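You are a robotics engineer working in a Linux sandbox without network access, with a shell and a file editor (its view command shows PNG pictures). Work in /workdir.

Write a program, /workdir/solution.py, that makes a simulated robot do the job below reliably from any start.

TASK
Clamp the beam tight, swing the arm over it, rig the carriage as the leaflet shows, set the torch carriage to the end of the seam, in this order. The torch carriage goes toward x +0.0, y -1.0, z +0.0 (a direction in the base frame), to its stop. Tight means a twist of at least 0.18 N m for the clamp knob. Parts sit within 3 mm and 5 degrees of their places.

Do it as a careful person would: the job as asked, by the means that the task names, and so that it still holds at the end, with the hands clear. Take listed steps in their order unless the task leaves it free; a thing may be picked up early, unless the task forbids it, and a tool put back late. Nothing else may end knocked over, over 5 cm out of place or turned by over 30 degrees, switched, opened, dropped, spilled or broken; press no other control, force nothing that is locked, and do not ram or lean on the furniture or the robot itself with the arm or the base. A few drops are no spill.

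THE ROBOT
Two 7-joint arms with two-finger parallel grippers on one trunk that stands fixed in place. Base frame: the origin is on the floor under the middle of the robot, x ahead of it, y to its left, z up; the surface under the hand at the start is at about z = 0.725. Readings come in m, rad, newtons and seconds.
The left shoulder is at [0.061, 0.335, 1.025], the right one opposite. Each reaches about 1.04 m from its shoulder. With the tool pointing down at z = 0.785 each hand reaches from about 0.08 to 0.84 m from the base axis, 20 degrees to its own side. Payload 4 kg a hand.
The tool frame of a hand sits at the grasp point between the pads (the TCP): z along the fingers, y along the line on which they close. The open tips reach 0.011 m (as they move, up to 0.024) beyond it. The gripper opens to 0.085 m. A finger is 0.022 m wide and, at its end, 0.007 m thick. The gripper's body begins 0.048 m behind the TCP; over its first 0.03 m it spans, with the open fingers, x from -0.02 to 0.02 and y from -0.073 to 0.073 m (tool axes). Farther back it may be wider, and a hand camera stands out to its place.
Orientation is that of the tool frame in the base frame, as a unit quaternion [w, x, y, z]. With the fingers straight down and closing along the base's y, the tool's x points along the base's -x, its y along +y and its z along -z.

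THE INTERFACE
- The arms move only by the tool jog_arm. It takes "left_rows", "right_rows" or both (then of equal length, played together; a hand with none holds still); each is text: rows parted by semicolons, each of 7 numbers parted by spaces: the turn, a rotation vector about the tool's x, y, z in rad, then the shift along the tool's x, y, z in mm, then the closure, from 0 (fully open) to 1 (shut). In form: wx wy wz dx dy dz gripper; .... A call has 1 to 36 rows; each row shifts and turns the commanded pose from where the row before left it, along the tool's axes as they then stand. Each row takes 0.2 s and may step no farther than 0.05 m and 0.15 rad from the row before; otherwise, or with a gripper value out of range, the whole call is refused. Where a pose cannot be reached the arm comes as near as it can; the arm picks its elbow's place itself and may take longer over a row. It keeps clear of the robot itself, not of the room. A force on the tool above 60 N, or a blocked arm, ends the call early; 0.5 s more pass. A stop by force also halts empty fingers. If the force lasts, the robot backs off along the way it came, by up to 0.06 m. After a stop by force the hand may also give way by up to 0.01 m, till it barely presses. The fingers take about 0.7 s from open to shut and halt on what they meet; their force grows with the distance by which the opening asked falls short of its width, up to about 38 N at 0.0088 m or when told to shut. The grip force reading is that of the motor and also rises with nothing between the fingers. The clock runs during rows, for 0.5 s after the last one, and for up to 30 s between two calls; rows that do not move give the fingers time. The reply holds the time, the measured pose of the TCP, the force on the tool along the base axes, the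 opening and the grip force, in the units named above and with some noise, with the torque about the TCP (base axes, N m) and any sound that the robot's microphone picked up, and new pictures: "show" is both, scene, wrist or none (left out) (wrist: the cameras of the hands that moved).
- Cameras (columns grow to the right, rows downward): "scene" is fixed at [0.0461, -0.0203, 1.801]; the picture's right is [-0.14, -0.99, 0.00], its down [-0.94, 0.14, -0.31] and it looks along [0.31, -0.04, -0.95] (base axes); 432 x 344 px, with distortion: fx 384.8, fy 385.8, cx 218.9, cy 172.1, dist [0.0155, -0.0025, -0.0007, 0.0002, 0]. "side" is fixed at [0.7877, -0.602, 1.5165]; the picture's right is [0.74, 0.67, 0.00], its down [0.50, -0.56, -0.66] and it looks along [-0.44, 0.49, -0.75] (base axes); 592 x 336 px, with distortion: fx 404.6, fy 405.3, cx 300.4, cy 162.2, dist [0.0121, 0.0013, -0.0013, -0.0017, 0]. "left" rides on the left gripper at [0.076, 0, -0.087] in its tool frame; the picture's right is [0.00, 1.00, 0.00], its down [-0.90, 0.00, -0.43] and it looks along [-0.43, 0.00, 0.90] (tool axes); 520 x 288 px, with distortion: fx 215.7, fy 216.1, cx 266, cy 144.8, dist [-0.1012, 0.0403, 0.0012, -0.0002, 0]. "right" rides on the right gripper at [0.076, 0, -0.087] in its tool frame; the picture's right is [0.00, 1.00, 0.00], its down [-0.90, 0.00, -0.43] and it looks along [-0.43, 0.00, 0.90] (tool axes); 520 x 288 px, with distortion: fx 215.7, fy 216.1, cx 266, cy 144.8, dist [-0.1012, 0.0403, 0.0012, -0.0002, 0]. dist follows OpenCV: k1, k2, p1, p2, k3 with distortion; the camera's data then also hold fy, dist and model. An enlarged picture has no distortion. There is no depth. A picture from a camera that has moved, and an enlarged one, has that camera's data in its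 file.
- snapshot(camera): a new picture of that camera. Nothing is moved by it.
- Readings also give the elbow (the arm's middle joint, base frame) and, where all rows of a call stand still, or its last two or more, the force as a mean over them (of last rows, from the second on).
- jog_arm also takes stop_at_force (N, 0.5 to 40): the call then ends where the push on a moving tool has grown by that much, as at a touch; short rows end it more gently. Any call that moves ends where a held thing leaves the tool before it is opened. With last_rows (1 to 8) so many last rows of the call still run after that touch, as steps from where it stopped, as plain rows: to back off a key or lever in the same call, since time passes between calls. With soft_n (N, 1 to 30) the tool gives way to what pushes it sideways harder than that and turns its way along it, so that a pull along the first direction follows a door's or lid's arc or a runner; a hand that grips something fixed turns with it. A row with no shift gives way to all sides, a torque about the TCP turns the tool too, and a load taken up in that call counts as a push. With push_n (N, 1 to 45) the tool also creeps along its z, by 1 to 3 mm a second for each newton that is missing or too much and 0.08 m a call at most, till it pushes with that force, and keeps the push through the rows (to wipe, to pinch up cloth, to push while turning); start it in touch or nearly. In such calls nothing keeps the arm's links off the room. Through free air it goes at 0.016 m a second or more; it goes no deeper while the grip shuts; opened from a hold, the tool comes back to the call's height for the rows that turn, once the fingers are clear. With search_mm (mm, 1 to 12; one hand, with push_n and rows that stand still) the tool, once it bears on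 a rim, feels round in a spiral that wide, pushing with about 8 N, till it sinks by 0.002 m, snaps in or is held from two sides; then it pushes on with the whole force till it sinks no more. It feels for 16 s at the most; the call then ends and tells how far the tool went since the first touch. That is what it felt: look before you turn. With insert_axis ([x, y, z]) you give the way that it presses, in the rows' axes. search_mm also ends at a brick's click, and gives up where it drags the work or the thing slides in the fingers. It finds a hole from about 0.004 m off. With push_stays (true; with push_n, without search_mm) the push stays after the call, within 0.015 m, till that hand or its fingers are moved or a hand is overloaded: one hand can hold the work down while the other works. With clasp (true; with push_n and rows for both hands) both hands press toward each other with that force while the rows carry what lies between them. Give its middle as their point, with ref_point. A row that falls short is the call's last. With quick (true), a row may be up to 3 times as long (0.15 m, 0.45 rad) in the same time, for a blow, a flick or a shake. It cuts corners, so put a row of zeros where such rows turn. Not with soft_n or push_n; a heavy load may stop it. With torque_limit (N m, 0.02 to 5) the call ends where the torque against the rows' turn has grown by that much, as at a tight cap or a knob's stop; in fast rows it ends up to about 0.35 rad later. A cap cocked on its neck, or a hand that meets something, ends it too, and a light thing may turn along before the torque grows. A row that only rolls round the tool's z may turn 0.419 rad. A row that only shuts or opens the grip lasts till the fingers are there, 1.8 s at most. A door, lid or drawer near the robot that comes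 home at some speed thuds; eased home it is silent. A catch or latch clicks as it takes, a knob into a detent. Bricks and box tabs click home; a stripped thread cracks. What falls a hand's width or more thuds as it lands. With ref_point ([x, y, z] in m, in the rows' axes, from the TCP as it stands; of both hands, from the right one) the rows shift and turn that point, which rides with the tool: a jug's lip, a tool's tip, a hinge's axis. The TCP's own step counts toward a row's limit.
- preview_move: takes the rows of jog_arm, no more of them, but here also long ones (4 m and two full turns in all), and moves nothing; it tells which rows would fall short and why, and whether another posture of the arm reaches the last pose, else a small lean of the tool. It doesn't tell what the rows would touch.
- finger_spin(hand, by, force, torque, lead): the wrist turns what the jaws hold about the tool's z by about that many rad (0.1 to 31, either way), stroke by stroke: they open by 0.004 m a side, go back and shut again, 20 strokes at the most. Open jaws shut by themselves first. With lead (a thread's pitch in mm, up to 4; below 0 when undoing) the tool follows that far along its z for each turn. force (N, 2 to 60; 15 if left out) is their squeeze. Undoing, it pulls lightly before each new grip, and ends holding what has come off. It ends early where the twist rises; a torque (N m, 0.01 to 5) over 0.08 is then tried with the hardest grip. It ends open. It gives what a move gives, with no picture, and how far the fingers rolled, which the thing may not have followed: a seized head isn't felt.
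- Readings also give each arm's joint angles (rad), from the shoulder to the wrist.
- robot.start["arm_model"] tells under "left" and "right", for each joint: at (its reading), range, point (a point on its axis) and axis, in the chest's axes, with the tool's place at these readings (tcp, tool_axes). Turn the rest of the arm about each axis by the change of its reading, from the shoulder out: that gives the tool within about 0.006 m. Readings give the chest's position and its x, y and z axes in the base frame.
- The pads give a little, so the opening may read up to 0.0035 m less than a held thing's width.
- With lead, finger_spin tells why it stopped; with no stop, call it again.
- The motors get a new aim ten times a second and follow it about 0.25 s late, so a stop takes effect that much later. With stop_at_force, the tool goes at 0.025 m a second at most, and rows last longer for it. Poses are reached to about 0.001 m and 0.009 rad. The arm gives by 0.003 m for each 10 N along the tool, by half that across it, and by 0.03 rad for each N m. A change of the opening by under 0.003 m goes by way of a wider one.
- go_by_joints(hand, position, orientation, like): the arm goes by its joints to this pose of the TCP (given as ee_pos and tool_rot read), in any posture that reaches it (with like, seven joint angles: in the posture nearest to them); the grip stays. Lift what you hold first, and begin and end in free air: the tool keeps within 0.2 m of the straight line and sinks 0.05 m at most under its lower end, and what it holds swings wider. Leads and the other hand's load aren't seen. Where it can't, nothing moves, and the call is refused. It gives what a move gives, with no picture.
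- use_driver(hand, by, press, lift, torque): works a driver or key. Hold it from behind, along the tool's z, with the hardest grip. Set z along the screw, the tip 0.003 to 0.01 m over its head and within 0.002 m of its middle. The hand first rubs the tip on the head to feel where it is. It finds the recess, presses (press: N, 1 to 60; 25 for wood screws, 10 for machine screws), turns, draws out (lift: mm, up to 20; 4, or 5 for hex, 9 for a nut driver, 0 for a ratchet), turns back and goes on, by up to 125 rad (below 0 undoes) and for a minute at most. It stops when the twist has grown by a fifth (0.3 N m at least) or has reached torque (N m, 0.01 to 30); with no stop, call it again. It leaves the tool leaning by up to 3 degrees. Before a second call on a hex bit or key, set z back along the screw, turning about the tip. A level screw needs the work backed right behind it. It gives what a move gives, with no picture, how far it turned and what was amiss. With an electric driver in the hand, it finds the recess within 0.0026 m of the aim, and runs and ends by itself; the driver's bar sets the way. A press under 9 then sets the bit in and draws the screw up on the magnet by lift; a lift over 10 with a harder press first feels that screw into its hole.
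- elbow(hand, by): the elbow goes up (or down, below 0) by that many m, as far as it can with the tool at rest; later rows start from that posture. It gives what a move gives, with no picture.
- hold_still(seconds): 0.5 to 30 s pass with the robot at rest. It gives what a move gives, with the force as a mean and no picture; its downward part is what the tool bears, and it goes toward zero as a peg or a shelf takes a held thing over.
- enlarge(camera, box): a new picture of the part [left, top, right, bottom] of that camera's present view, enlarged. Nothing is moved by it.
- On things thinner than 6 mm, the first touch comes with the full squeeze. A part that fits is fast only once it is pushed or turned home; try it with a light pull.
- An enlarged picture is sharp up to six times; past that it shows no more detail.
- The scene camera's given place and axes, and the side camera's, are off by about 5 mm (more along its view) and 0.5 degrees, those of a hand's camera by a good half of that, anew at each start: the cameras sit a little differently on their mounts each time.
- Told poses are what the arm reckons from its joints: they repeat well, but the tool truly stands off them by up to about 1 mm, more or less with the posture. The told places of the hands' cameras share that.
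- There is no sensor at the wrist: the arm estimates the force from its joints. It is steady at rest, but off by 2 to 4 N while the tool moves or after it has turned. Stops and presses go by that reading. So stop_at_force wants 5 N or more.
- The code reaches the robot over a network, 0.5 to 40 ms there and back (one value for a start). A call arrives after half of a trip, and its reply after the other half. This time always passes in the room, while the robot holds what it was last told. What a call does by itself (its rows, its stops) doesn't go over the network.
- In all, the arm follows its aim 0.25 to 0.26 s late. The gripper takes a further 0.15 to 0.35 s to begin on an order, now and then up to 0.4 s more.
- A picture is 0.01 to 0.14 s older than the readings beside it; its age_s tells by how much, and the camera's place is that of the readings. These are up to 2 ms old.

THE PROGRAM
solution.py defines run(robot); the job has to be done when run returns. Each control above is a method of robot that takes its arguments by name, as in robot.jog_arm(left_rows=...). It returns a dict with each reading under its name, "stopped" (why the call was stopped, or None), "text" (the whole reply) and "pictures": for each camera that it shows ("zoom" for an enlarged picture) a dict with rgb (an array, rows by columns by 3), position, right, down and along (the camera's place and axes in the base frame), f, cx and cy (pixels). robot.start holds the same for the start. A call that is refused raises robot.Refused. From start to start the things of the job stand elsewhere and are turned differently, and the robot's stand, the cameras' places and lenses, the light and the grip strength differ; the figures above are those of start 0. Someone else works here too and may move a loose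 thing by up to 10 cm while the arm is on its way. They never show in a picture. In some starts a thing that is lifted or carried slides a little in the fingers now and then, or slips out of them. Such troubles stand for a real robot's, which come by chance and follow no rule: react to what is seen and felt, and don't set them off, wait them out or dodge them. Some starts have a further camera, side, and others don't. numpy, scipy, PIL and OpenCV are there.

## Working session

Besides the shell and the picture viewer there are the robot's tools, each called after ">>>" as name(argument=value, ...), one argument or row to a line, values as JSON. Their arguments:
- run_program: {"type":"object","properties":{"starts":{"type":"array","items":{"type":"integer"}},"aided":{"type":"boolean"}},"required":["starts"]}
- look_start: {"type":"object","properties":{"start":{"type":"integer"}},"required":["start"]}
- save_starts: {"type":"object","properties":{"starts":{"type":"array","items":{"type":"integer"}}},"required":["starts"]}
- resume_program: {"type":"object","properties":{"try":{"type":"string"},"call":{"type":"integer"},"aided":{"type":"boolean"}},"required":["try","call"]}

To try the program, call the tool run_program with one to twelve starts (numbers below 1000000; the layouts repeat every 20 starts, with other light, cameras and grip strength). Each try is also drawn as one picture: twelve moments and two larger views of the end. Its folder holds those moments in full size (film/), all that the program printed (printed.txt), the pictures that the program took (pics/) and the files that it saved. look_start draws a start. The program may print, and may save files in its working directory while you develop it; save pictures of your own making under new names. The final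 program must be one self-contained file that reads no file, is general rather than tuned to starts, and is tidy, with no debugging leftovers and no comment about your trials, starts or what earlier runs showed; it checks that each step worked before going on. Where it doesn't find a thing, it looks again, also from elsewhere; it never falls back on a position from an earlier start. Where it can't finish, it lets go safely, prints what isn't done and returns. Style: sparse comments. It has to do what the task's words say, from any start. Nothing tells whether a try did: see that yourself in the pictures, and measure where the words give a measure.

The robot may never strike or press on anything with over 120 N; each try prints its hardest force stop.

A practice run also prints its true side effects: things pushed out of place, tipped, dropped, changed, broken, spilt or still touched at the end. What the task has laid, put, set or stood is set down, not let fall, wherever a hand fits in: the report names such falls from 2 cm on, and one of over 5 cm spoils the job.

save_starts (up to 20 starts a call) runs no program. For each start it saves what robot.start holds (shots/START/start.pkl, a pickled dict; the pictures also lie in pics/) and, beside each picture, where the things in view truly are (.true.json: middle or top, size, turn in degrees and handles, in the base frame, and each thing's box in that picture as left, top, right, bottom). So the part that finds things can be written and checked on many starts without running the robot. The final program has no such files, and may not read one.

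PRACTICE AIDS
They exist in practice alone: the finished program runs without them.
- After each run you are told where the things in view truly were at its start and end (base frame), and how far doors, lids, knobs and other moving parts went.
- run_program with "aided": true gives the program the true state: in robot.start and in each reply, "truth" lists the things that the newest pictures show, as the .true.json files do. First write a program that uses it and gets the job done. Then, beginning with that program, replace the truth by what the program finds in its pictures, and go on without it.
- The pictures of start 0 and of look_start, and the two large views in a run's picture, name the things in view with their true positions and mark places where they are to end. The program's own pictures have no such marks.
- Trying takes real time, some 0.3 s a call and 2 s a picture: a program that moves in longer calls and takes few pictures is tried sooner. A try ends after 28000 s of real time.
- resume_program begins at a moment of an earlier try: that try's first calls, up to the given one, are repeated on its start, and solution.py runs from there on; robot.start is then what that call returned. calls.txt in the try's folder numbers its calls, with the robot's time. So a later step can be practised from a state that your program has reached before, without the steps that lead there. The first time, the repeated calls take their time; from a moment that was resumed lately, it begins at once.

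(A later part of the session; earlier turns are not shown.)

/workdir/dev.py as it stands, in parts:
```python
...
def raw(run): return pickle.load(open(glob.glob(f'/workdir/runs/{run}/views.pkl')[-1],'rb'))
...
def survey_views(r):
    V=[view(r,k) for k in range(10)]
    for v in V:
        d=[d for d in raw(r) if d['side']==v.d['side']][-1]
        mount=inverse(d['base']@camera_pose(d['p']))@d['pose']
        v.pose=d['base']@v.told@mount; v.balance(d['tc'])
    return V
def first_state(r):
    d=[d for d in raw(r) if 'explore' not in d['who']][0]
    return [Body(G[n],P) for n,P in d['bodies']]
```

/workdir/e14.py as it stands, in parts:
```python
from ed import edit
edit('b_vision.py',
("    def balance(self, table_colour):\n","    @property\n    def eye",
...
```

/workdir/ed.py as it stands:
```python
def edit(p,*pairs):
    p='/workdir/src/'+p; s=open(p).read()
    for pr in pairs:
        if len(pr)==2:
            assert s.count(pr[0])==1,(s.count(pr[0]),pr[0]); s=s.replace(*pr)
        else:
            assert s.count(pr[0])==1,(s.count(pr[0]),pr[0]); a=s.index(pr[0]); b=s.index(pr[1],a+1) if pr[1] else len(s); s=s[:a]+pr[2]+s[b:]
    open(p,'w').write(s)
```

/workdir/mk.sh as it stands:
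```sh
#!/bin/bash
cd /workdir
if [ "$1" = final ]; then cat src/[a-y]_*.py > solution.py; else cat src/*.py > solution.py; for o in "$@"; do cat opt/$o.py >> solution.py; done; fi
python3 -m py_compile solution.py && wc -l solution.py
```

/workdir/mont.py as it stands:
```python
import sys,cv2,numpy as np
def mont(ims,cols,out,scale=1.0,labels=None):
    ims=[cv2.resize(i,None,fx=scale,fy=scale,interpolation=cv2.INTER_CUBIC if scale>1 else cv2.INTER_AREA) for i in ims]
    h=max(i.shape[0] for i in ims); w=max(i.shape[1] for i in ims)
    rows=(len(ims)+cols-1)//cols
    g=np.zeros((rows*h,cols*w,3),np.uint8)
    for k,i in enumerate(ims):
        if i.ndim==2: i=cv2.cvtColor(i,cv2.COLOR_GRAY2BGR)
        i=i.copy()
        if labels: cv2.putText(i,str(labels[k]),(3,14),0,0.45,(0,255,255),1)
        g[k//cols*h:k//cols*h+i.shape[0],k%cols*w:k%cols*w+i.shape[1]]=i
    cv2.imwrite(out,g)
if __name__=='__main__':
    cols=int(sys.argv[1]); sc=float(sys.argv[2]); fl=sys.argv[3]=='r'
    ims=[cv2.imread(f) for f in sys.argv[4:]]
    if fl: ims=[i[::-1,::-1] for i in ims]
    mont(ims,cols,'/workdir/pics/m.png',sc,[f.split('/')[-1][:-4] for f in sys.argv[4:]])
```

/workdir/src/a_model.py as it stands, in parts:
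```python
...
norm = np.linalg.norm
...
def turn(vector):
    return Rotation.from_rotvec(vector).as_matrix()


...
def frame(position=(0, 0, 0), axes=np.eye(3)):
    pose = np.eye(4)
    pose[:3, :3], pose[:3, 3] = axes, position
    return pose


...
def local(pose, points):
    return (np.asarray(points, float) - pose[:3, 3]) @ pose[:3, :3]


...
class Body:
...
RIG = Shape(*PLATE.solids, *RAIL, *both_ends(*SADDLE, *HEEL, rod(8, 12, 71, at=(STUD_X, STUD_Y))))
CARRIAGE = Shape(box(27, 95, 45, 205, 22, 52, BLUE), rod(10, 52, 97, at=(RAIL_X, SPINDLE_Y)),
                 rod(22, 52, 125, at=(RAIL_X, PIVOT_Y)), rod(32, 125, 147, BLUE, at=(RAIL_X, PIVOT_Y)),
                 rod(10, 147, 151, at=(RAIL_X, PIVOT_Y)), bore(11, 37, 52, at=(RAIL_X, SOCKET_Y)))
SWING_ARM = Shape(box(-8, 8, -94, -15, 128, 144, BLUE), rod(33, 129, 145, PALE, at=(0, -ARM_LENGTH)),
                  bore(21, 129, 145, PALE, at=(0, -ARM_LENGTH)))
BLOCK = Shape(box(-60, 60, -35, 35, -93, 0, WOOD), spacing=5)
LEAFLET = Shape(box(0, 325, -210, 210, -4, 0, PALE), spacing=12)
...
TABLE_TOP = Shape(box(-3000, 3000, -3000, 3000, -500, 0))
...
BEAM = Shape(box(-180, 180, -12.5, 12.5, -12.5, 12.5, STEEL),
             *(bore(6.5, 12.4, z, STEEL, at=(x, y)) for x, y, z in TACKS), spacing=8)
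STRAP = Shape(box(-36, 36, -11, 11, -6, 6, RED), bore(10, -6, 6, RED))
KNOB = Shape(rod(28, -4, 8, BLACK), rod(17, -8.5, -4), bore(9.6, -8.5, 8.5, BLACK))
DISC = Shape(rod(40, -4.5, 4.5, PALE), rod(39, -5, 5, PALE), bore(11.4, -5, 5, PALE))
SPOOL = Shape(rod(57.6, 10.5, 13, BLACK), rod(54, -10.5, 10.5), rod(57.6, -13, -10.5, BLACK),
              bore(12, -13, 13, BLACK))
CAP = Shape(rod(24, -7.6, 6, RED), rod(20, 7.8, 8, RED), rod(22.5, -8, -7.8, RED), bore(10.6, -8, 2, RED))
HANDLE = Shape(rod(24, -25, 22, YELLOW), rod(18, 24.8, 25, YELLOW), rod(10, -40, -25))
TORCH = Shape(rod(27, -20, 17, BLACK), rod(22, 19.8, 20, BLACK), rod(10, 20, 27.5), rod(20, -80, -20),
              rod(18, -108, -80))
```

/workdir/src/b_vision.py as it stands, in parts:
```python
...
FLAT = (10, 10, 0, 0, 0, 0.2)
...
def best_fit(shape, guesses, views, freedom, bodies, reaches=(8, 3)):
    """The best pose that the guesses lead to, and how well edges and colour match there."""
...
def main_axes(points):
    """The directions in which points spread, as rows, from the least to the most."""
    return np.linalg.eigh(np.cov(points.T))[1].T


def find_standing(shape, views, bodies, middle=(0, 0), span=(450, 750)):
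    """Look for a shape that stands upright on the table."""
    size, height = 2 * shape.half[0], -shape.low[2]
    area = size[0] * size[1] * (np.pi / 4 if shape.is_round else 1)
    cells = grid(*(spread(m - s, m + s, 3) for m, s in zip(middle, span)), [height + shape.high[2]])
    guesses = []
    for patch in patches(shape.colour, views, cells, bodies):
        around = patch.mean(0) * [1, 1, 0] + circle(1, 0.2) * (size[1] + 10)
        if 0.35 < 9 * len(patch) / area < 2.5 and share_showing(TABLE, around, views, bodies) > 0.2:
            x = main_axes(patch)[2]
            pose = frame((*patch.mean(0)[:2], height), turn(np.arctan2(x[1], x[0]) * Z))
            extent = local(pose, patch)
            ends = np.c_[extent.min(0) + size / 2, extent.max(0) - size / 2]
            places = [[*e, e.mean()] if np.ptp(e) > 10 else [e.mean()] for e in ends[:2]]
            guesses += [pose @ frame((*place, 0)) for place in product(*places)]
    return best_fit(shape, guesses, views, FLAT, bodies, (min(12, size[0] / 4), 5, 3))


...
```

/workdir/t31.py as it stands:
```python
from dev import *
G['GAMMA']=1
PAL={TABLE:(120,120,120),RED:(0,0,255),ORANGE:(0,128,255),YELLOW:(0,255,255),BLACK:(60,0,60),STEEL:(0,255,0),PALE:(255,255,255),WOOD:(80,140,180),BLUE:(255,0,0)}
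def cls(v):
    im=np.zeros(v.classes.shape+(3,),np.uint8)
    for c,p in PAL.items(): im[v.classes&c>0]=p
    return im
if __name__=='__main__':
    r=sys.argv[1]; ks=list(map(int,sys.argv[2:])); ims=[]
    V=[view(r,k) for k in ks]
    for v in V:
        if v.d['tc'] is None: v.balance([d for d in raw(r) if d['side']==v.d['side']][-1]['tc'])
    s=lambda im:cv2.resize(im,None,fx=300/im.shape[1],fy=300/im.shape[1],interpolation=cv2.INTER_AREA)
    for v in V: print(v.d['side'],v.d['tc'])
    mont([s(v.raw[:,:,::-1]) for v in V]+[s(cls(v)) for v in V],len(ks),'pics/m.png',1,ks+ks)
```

```bash
cd /workdir; grep -E "^(CAL|NOTE examine|NOTE sight|HOLD|PLAN|##|DONE)" runs/035_start1018/log.txt | cut -c1-150 | grep -v "examine/approach"
```

```text
## by_joints
## by_joints
CAL left mount [-0.6 -0.3  0.5] [-9.5 -2.1  0.5] O [501.8 147.6 725.0] yaw 2.2 cam [ 76.3   0.1 -87.0] off [-0.1 -1.0 -0.2] 3s
CAL right mount [1.1 1.4 0.9] [-1.2 -0.1  4.6] O [501.4 150.7 725.1] yaw 0.8 cam [ 76.3  -0.0 -86.8] off [0.7 1.0 0.3] 2s
PLAN beam left cost 1.5 seat True grasp [-0.0  0.0 17.6] pick [-148.6  -49.5   30.1] y94 l0 put [-49.0  -0.0  52.1] y90 l0 1.0s
HOLD beam view 40 sup 0.70 d [ 0.1 -0.5  0.4] deg [-0.1 -0.1 -0.0] foot [ 0.1 -0.6  0.7]
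NOTE examine/fit_part beam q0.77 True [-48.7  -0.3  34.4] z[ 0.0  0.0 57.3] x90.0 d[ 0.9 -0.3 -0.8]
DONE fit_part beam
PLAN clamp strap right cost 3.2 seat True grasp [ 0.0  0.0 20.8] pick [ -13.0 -329.2   26.8] y-99 l0 put [ -80.0 -160.0   73.8] y-180 l0 0.7s
HOLD clamp strap view 47 sup 0.79 d [-0.4 -0.3  0.5] deg [-0.0 -0.2  0.0] foot [-0.4 -0.3  0.4]
NOTE examine/fit_part clamp strap q0.90 True [ -79.5 -159.9   52.7] z[  0.0   0.0 -57.3] x-0.1 d[ 0.2  0.3 -0.0]
DONE fit_part clamp strap
PLAN clamp strap left cost 3.1 seat True grasp [ 0.0  0.0 20.8] pick [ 21.3 351.3  26.8] y-161 l0 put [-80.0 160.0  73.8] y-180 l0 0.6s
HOLD clamp strap view 53 sup 0.82 d [-0.8 -0.5  0.8] deg [-0.0  0.0 -0.1] foot [-0.8 -0.4  0.9]
NOTE examine/fit_part clamp strap q0.94 True [-80.5 160.1  52.2] z[  0.0   0.0 -57.3] x-0.0 d[-0.2  0.4 -0.4]
DONE fit_part clamp strap
PLAN clamp knob left cost 2.0 seat True grasp [ 0.0  0.0 17.4] pick [-47.4 292.8  25.9] y-165 l0 put [-80.0 160.0  84.9] y-165 l0 0.7s
HOLD clamp knob view 59 sup 0.81 d [-0.2 -0.4  0.6] deg [-0.0  0.1 -0.0] foot [-0.1 -0.4  0.6]
NOTE examine/fit_part/tighten clamp knob q0.83 True [-80.9 160.8  74.1] z[ 0.0  0.0 57.3] x-164.7 d[-0.6  0.2 -0.2]
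NOTE examine/tighten clamp knob q0.84 True [-80.4 160.6  66.6] z[ 0.0  0.0 57.3] x-0.0 d[-0.4  0.6 -0.9]
DONE tighten clamp knob
PLAN clamp knob right cost 2.0 seat True grasp [ 0.0  0.0 17.4] pick [-100.3 -289.4   25.9] y-146 l0 put [ -80.0 -160.0   84.9] y-150 l0 0.6s
HOLD clamp knob view 67 sup 0.71 d [-1.4 -0.0  1.2] deg [-0.0 -0.4 -0.0] foot [-1.5 -0.0  1.2]
NOTE examine/fit_part/tighten clamp knob q0.82 True [ -80.4 -160.0   74.6] z[ 0.0  0.0 57.3] x-149.9 d[-0.4 -0.3 -0.2]
NOTE examine/tighten clamp knob q0.86 True [ -81.0 -160.2   67.3] z[ 0.0  0.0 57.3] x-0.0 d[-1.0 -0.2 -0.2]
DONE tighten clamp knob
NOTE sight_swing/swing_over  q0.60 True [ 61.0 110.0   0.0] z[ 0.0  0.0 57.3] x-0.2 d[0.0 0.0 0.0]
NOTE sight_swing/swing_over  q0.77 True [ 61.0 110.0   0.0] z[ 0.0  0.0 57.3] x-90.3 d[0.0 0.0 0.0]
DONE swing_over ()
PLAN brake disc left cost 5.3 seat True grasp [ 0.0  0.0 20.6] pick [-118.7  377.8   25.6] y-153 l0 put [ 61.0 170.0  77.6] y-120 l0 1.0s
HOLD brake disc view 77 sup 0.60 d [-0.6 -0.2  1.1] deg [ 0.0  0.1 -0.0] foot [-0.6 -0.2  1.1]
## search brake disc
NOTE examine/fit_part brake disc q0.80 True [ 60.6 170.1  56.4] z[ -0.0  -0.0 -57.3] x60.0 d[-0.1 -0.5 -0.8]
DONE fit_part brake disc
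PLAN wire spool left cost 1.4 seat True grasp [0.0 0.0 8.4] pick [ 82.7 503.9  21.4] y-147 l0 put [ 61.0 170.0  83.4] y-105 l0 1.2s
HOLD wire spool view 84 sup 0.80 d [-0.5 -0.4  0.4] deg [-0.1  0.5  0.0] foot [-0.6 -0.4  0.4]
NOTE examine/fit_part wire spool q0.87 True [ 60.5 169.9  74.2] z[  0.0   0.0 -57.3] x74.9 d[-0.2 -0.3 -0.4]
DONE fit_part wire spool
PLAN spool cap left cost 2.6 seat True grasp [-0.0  0.0 19.2] pick [198.1 170.5  27.2] y-174 l0 put [ 61.0 170.0 115.2] y-120 l0 0.8s
HOLD spool cap view 91 sup 0.77 d [ 0.1 -0.2 -0.7] deg [-0.0  0.0  0.0] foot [ 0.1 -0.2 -0.7]
NOTE examine/fit_part spool cap q0.88 True [ 59.9 170.0  95.8] z[ 0.0  0.0 57.3] x-119.6 d[-0.3 -0.4 -0.3]
DONE fit_part spool cap
PLAN push handle left cost 6.5 seat True grasp [-0.0  0.0 13.2] pick [ 132.4 -316.1  130.8] y152 l15 put [61.0 63.5 89.8] y-90 l15 1.6s
HOLD push handle view 98 sup 0.71 d [ 0.0 -0.2  0.5] deg [-0.3 -0.0 -0.1] foot [ 0.0 -0.0  0.5]
## search push handle
NOTE examine/fit_part push handle q0.72 True [59.8 68.2 75.8] z[ 0.0  0.0 57.3] x-90.3 d[-0.3  0.3 -1.3]
DONE fit_part push handle
PLAN torch left cost 5.5 seat True grasp [ 0.0  0.0 13.0] pick [ 163.5 -258.4  125.6] y137 l15 put [-51.4 112.4 177.6] y135 l15 0.7s
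HOLD torch view 105 sup 0.73 d [ 0.9 -0.8 -1.2] deg [-0.1 -0.1 -0.0] foot [ 0.6 -0.6 -1.2]
## search torch
NOTE examine/fit_part torch q0.60 True [-48.9 109.9 166.5] z[ 0.0  0.0 57.3] x134.6 d[0.8 0.7 0.2]
DONE fit_part torch
DONE run_carriage ()
```

```bash
cd /workdir; cat > solution.py <<'E'
def run(robot):
    robot.jog_arm(left_rows='0 0 0 0 0 0 1')
    r=robot.jog_arm(left_rows=';'.join(['0 0 0 0 0 8 1']*4))
    r=robot.jog_arm(left_rows=';'.join(['0 0 0 0 0 1.5 1']*12),stop_at_force=7); print(r['left_ee_pos'],r.get('heard'))
    r=robot.jog_arm(left_rows=';'.join(['0 0 0 0 0 1.5 1']*16),stop_at_force=30); print(r['left_ee_pos'],r.get('heard'))
    r=robot.jog_arm(left_rows=';'.join(['0 0 0 0 0 -10 1']*6),show='both')
E
cat > t35.py <<'E'
from dev import *
r='035_start1018'; R=raw(r)
for k,d in enumerate(R):
    if 'explore' in d['who']: print(k,d['side'][0],d['who'][:9],end='; ')
print()
E
python t35.py; grep -E "^(NOTE|##|CAL)" runs/035_start1018/log.txt | head -34 | cut -c1-130
```

```text
0 r survey/ex; 1 r survey/ex; 2 r survey/ex; 3 r survey/ex; 4 r survey/ex; 5 l survey/ex; 6 l survey/ex; 7 l survey/ex; 8 l survey/ex; 9 l survey/ex; 10 l calibrate; 11 l calibrate; 12 l calibrate; 13 l calibrate; 14 l calibrate; 15 l calibrate; 16 l calibrate; 17 r calibrate; 18 r calibrate; 19 r calibrate; 20 r calibrate; 21 r calibrate; 22 r calibrate; 23 r calibrate; 24 l overview/; 25 l overview/; 26 l overview/; 27 l overview/; 28 l overview/; 29 l overview/; 30 r overview/; 31 r overview/; 32 r overview/; 33 r overview/; 34 r overview/; 35 r overview/; 
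## by_joints
## by_joints
NOTE find_tall_things/explore  q0.50 True [ 247.5 -115.9    0.0] z[-46.8   3.8  32.9] x-4.7 
NOTE find_block/find_tall_things/explore  q0.16 False [ 171.2 -287.3   93.0] z[ 0.0  0.0 57.3] x88.6 
CAL left mount [-0.6 -0.3  0.5] [-9.5 -2.1  0.5] O [501.8 147.6 725.0] yaw 2.2 cam [ 76.3   0.1 -87.0] off [-0.1 -1.0 -0.2] 3s
CAL right mount [1.1 1.4 0.9] [-1.2 -0.1  4.6] O [501.4 150.7 725.1] yaw 0.8 cam [ 76.3  -0.0 -86.8] off [0.7 1.0 0.3] 2s
NOTE find_tall_things/find_things/explore  q0.57 True [ 247.6 -116.5    0.0] z[-46.8   3.7  32.9] x-4.5 d[ 0.1 -0.6  0.0]
NOTE find_block/find_tall_things/find_things  q0.15 False [ 173.7 -288.2   93.0] z[ 0.0  0.0 57.3] x93.7 
NOTE find_things/explore beam q0.74 True [-148.6  -49.5   12.5] z[ 0.0  0.0 57.3] x93.9 
NOTE find_things/explore wire spool q0.58 True [ 82.7 503.9  13.0] z[ 0.0  0.0 57.3] x123.1 
NOTE find_things/explore clamp strap q0.91 True [ 21.3 351.3   6.0] z[ 0.0  0.0 57.3] x-161.0 
NOTE find_things/explore clamp strap q0.85 True [ -13.0 -329.2    6.0] z[ 0.0  0.0 57.3] x81.5 
NOTE find_things/explore brake disc q0.86 True [-118.7  377.8    5.0] z[ 0.0  0.0 57.3] x101.9 
NOTE find_things/explore clamp knob q0.85 True [-47.4 292.8   8.5] z[ 0.0  0.0 57.3] x119.9 
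NOTE find_things/explore clamp knob q0.81 True [-100.3 -289.4    8.5] z[ 0.0  0.0 57.3] x-160.9 
NOTE find_things/explore spool cap q0.77 True [198.1 170.5   8.0] z[ 0.0  0.0 57.3] x51.1 
NOTE find_tall_things/find_things/explore  q0.50 True [ 247.3 -114.1    0.0] z[-46.8   3.7  32.9] x-4.5 d[-0.4  2.3  0.0]
NOTE find_block/find_tall_things/find_things  q0.62 True [ 151.8 -286.8   93.0] z[ 0.0  0.0 57.3] x62.0 
NOTE find_block/find_tall_things/find_things push handle q0.41 True [ 135.4 -317.7  118.0] z[ 0.0  0.0 57.3] x-118.0 
NOTE find_block/find_tall_things/find_things torch q0.33 True [ 166.0 -260.7  113.0] z[ 0.0  0.0 57.3] x-118.0 
NOTE refresh/approach/fit_part clamp strap q0.00 False None 
NOTE refresh/approach/fit_part clamp knob q0.28 False [-218.8 -177.4    8.5] z[ 0.0  0.0 57.3] x90.0 d[-118.5  112.0    0.0]
NOTE examine/approach/fit_part beam q0.74 True [-149.1  -49.4   12.5] z[-0.0 -0.0 57.3] x93.8 d[-0.4  0.1  0.0]
NOTE examine/fit_part beam q0.77 True [-48.7  -0.3  34.4] z[ 0.0  0.0 57.3] x90.0 d[ 0.9 -0.3 -0.8]
NOTE examine/approach/fit_part clamp strap q0.88 True [ -13.6 -329.1    6.0] z[ -0.0   0.0 -57.3] x81.7 d[-0.6  0.1  0.0]
NOTE examine/fit_part clamp strap q0.90 True [ -79.5 -159.9   52.7] z[  0.0   0.0 -57.3] x-0.1 d[ 0.2  0.3 -0.0]
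NOTE refresh/approach/fit_part spool cap q0.00 False None 
NOTE examine/approach/fit_part clamp strap q0.90 True [ 20.8 351.9   6.0] z[  0.0   0.0 -57.3] x19.2 d[-0.5  0.6  0.0]
NOTE examine/fit_part clamp strap q0.94 True [-80.5 160.1  52.2] z[  0.0   0.0 -57.3] x-0.0 d[-0.2  0.4 -0.4]
NOTE refresh/approach/fit_part wire spool q0.00 False None 
NOTE refresh/approach/fit_part spool cap q0.00 False None 
NOTE examine/approach/fit_part clamp knob q0.90 True [-47.8 293.8   8.5] z[ 0.0  0.0 57.3] x-165.1 d[-0.5  0.9  0.0]
NOTE examine/fit_part/tighten clamp knob q0.83 True [-80.9 160.8  74.1] z[ 0.0  0.0 57.3] x-164.7 d[-0.6  0.2 -0.2]
NOTE examine/tighten clamp knob q0.84 True [-80.4 160.6  66.6] z[ 0.0  0.0 57.3] x-0.0 d[-0.4  0.6 -0.9]
```

>>> resume_program(
  try="035_start1073",
  call=447,
)

```text
start 1073: the program ran to its end; ended at 954 s after 5 calls; force stops 0; side effects: none; picture: runs/036_start1073/film.png
truly, at the start (base frame, m): short tacked beam middle [0.247, -0.017, 0.737], turned -93.0 degrees; clamp strap middle [0.558, 0.272, 0.731], turned 80.0 degrees; clamp strap middle [0.315, -0.4, 0.731], turned -96.0 degrees; brake disc middle [0.277, 0.367, 0.73], turned 156.0 degrees; mini wire spool middle [0.383, 0.46, 0.738], turned 114.0 degrees; clamp knob middle [0.492, 0.367, 0.733], turned 94.0 degrees; clamp knob middle [0.54, -0.142, 0.733], turned 45.0 degrees; machine torch middle [0.436, -0.328, 0.798], turned -98.0 degrees; push handle middle [0.428, -0.393, 0.835], turned -98.0 degrees; spool cap middle [0.463, 0.265, 0.733], turned 115.0 degrees; torch carriage middle [0.461, 0.125, 0.767], slid to 0.0 (shut 0.0, open 0.22); swing arm middle [0.461, 0.065, 0.861], turned to 0.0 degrees (shut 0.0, open 90.0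); torch block middle [0.432, -0.358, 0.771], turned -98.0 degrees; seam rig leaflet middle [0.735, -0.005, 0.858], turned -94.0 degrees
truly, at the end (base frame, m): short tacked beam middle [0.351, 0.0, 0.759], turned -90.0 degrees; clamp strap middle [0.319, 0.16, 0.778], turned 90.0 degrees; clamp strap middle [0.319, -0.16, 0.778], turned -90.0 degrees; brake disc middle [0.461, 0.168, 0.782], turned -146.0 degrees; mini wire spool middle [0.461, 0.168, 0.8], turned 167.0 degrees; clamp knob middle [0.32, 0.16, 0.792], turned 61.0 degrees; clamp knob middle [0.32, -0.16, 0.792], turned 19.0 degrees; machine torch middle [0.436, -0.328, 0.798], turned -98.0 degrees; push handle middle [0.428, -0.393, 0.835], turned -98.0 degrees; spool cap middle [0.461, 0.169, 0.823], turned 110.0 degrees; torch carriage middle [0.461, 0.123, 0.767], slid to 0.0015 (shut 0.0, open 0.22); swing arm middle [0.416, 0.109, 0.861], turned to 90.0 degrees (shut 0.0, open 90.0); seam rig leaflet middle [0.735, -0.005, 0.858], turned -94.0 degrees; torch block middle [0.432, -0.358, 0.771], turned -98.0 degrees
truly, parts that move: torch carriage slides from 0 (shut) to 220 (open) mm: 0 at the start, 0 to 1.5 on the way, 1.5 at the end; swing arm turns from 0 (shut) to 90 (open) degrees: 0 at the start, 0 to 90 on the way, 90 at the end
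[0.4606, 0.1696, 0.8545] None
[0.4601, 0.1687, 0.8543] None
```

```bash
cd /workdir; ./mk.sh; grep -h "examine/fit_part spool cap" runs/02[3578]_*/log.txt runs/03[45]_*/log.txt | sed 's/.*True \[//; s/\].*//' | awk '$3>80{printf "%.1f\n",$3}' | sort -n | uniq -c | awk '{printf "%s:%s ",$2,$1}'; echo; python t31.py 035_start1018 0 1 2 3 5
```

```text
1753 solution.py
95.7:1 95.8:2 95.9:1 96.0:3 96.1:5 96.2:6 96.3:4 96.4:5 96.5:1 96.6:5 96.7:5 96.8:8 96.9:4 97.0:5 97.1:7 97.2:2 97.3:2 97.4:1 97.6:1 97.7:2 98.0:1 98.2:1 
right None
right None
right None
right None
left None
```

View /workdir/pics/m.png

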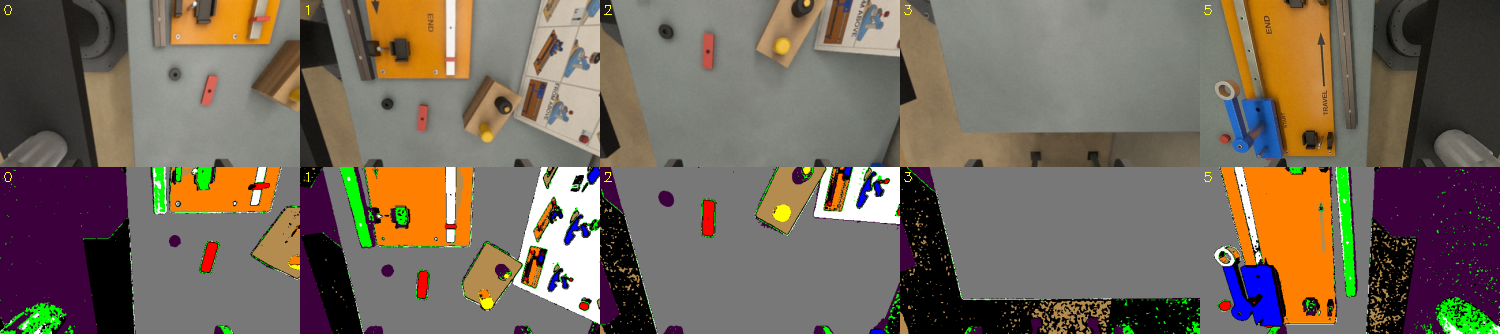

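```bash
cd /workdir; cat > e15.py <<'E'
from ed import edit
edit('b_vision.py',
("            x = main_axes(patch)[2]\n","    return best_fit(shape, guesses, views, FLAT, bodies, (min(12",
"            guesses += standing_guesses(patch, size, height, shape is BLOCK)\n"),
("def find_standing(",'''def standing_guesses(patch, size, height, stubby):
    """Poses that put a top face of this size on the patch: in its middle, or flush with its ends."""
    x = main_axes(patch)[2]
    for skew in (0, -0.5, 0.5, -1, 1, np.pi / 2) if stubby else (0,):
        pose = frame((*patch.mean(0)[:2], height), turn((np.arctan2(x[1], x[0]) + skew) * Z))
        extent = local(pose, patch)
        ends = np.c_[extent.min(0) + size / 2, extent.max(0) - size / 2]
        places = [[*e, e.mean()] if np.ptp(e) > 10 else [e.mean()] for e in ends[:2]]
        yield from (pose @ frame((*place, 0)) for place in product(*places))


def find_standing('''))
E
python e15.py; ./mk.sh; cat > t36.py <<'E'
from dev import *
from multiprocessing import Pool
def one(r):
    V=survey_views(r); B=first_state(r); out=[]
    fixed=[b for b in B if b.shape in (TABLE_TOP,RIG,CARRIAGE,SWING_ARM,LEAFLET)]
    t=time.process_time(); known=list(fixed)
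    for sh in (BLOCK,BEAM,SPOOL,STRAP,STRAP,DISC,KNOB,KNOB,CAP):
        p,q=find_standing(sh,V,known)
        e=min(norm(b.position-p[:3,3]) for b in B if b.shape is sh) if p is not None else 999
        out.append((q,e))
        if sh is BLOCK:
            dt=time.process_time()-t; known+=[b for b in B if b.shape in(HANDLE,TORCH)]
        if q>.33: known.append(Body(sh,p))
    return r,np.array(out),dt
runs=[r.split('/')[-1] for r in sorted(glob.glob('runs/02[78]_*')+glob.glob('runs/03[45]_*'))]
R=Pool(2).map(one,runs); A=np.array([x[1] for x in R])
print(A[:,:,0].min(0),np.median(A[:,:,0],0),max(x[2] for x in R))
for r,a,dt in R:
    if a[:,1].max()>3 or a[:,0].min()<.45: print(r,a[:,0],a[:,1].round())
E
time python t36.py; grep -E "examine/fit_part spool cap.* (97.[6-9]|98..)\] z" runs/0[23]*/log.txt | cut -c1-110; ls runs/035_start1073
```

```text
1759 solution.py
[0.57 0.65 0.53 0.81 0.76 0.63 0.85 0.17 0.65] [0.7  0.7  0.63 0.89 0.84 0.84 0.88 0.85 0.75] 10.223553681
028_start245 [0.66 0.66 0.7  0.88 0.87 0.8  0.87 0.73 0.66] [  0.   0.   0.   0.   0. 709.   0.   0.   0.]
028_start248 [0.74 0.69 0.64 0.9  0.85 0.82 0.87 0.19 0.77] [  0.   0.   0.   0.   0.   0.   0. 283.   0.]
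028_start249 [0.68 0.67 0.63 0.88 0.85 0.83 0.88 0.17 0.74] [  0.   0.   0.   0.   0.   0.   0. 490.   0.]
runs/021_start208/log.txt:NOTE examine/fit_part spool cap q0.83 True [ 61.0 168.1  97.7] z[ 0.0 -0.0 57.3] x11
runs/021_start209/log.txt:NOTE examine/fit_part spool cap q0.85 True [ 61.0 170.2  97.6] z[ 0.0  0.0 57.3] x-1
runs/025_start224/log.txt:NOTE examine/fit_part spool cap q0.84 True [ 60.7 170.1  98.0] z[ 0.0  0.0 57.3] x-1
runs/025_start224/log.txt:NOTE examine/fit_part spool cap q0.85 True [ 61.3 170.2  98.2] z[ 0.0 -0.0 57.3] x11
runs/026_start224/log.txt:NOTE examine/fit_part spool cap q0.85 True [ 61.0 169.5  97.7] z[ 0.0 -0.0 57.3] x-1
runs/028_start250/log.txt:NOTE examine/fit_part spool cap q0.86 True [ 60.5 170.0  97.7] z[ 0.0  0.0 57.3] x-1
runs/035_start1073/log.txt:NOTE examine/fit_part spool cap q0.86 True [ 61.4 169.7  97.6] z[ 0.0 -0.0 57.3] x1
runs/035_start1081/log.txt:NOTE examine/fit_part spool cap q0.91 True [ 60.6 170.2  97.7] z[-0.0 -0.0 57.3] x-
calls.txt
film
film.png
log.txt
pics
printed.txt
solution.py
views.pkl
real	7m31.230s
user	14m20.612s
sys	0m4.616s
```

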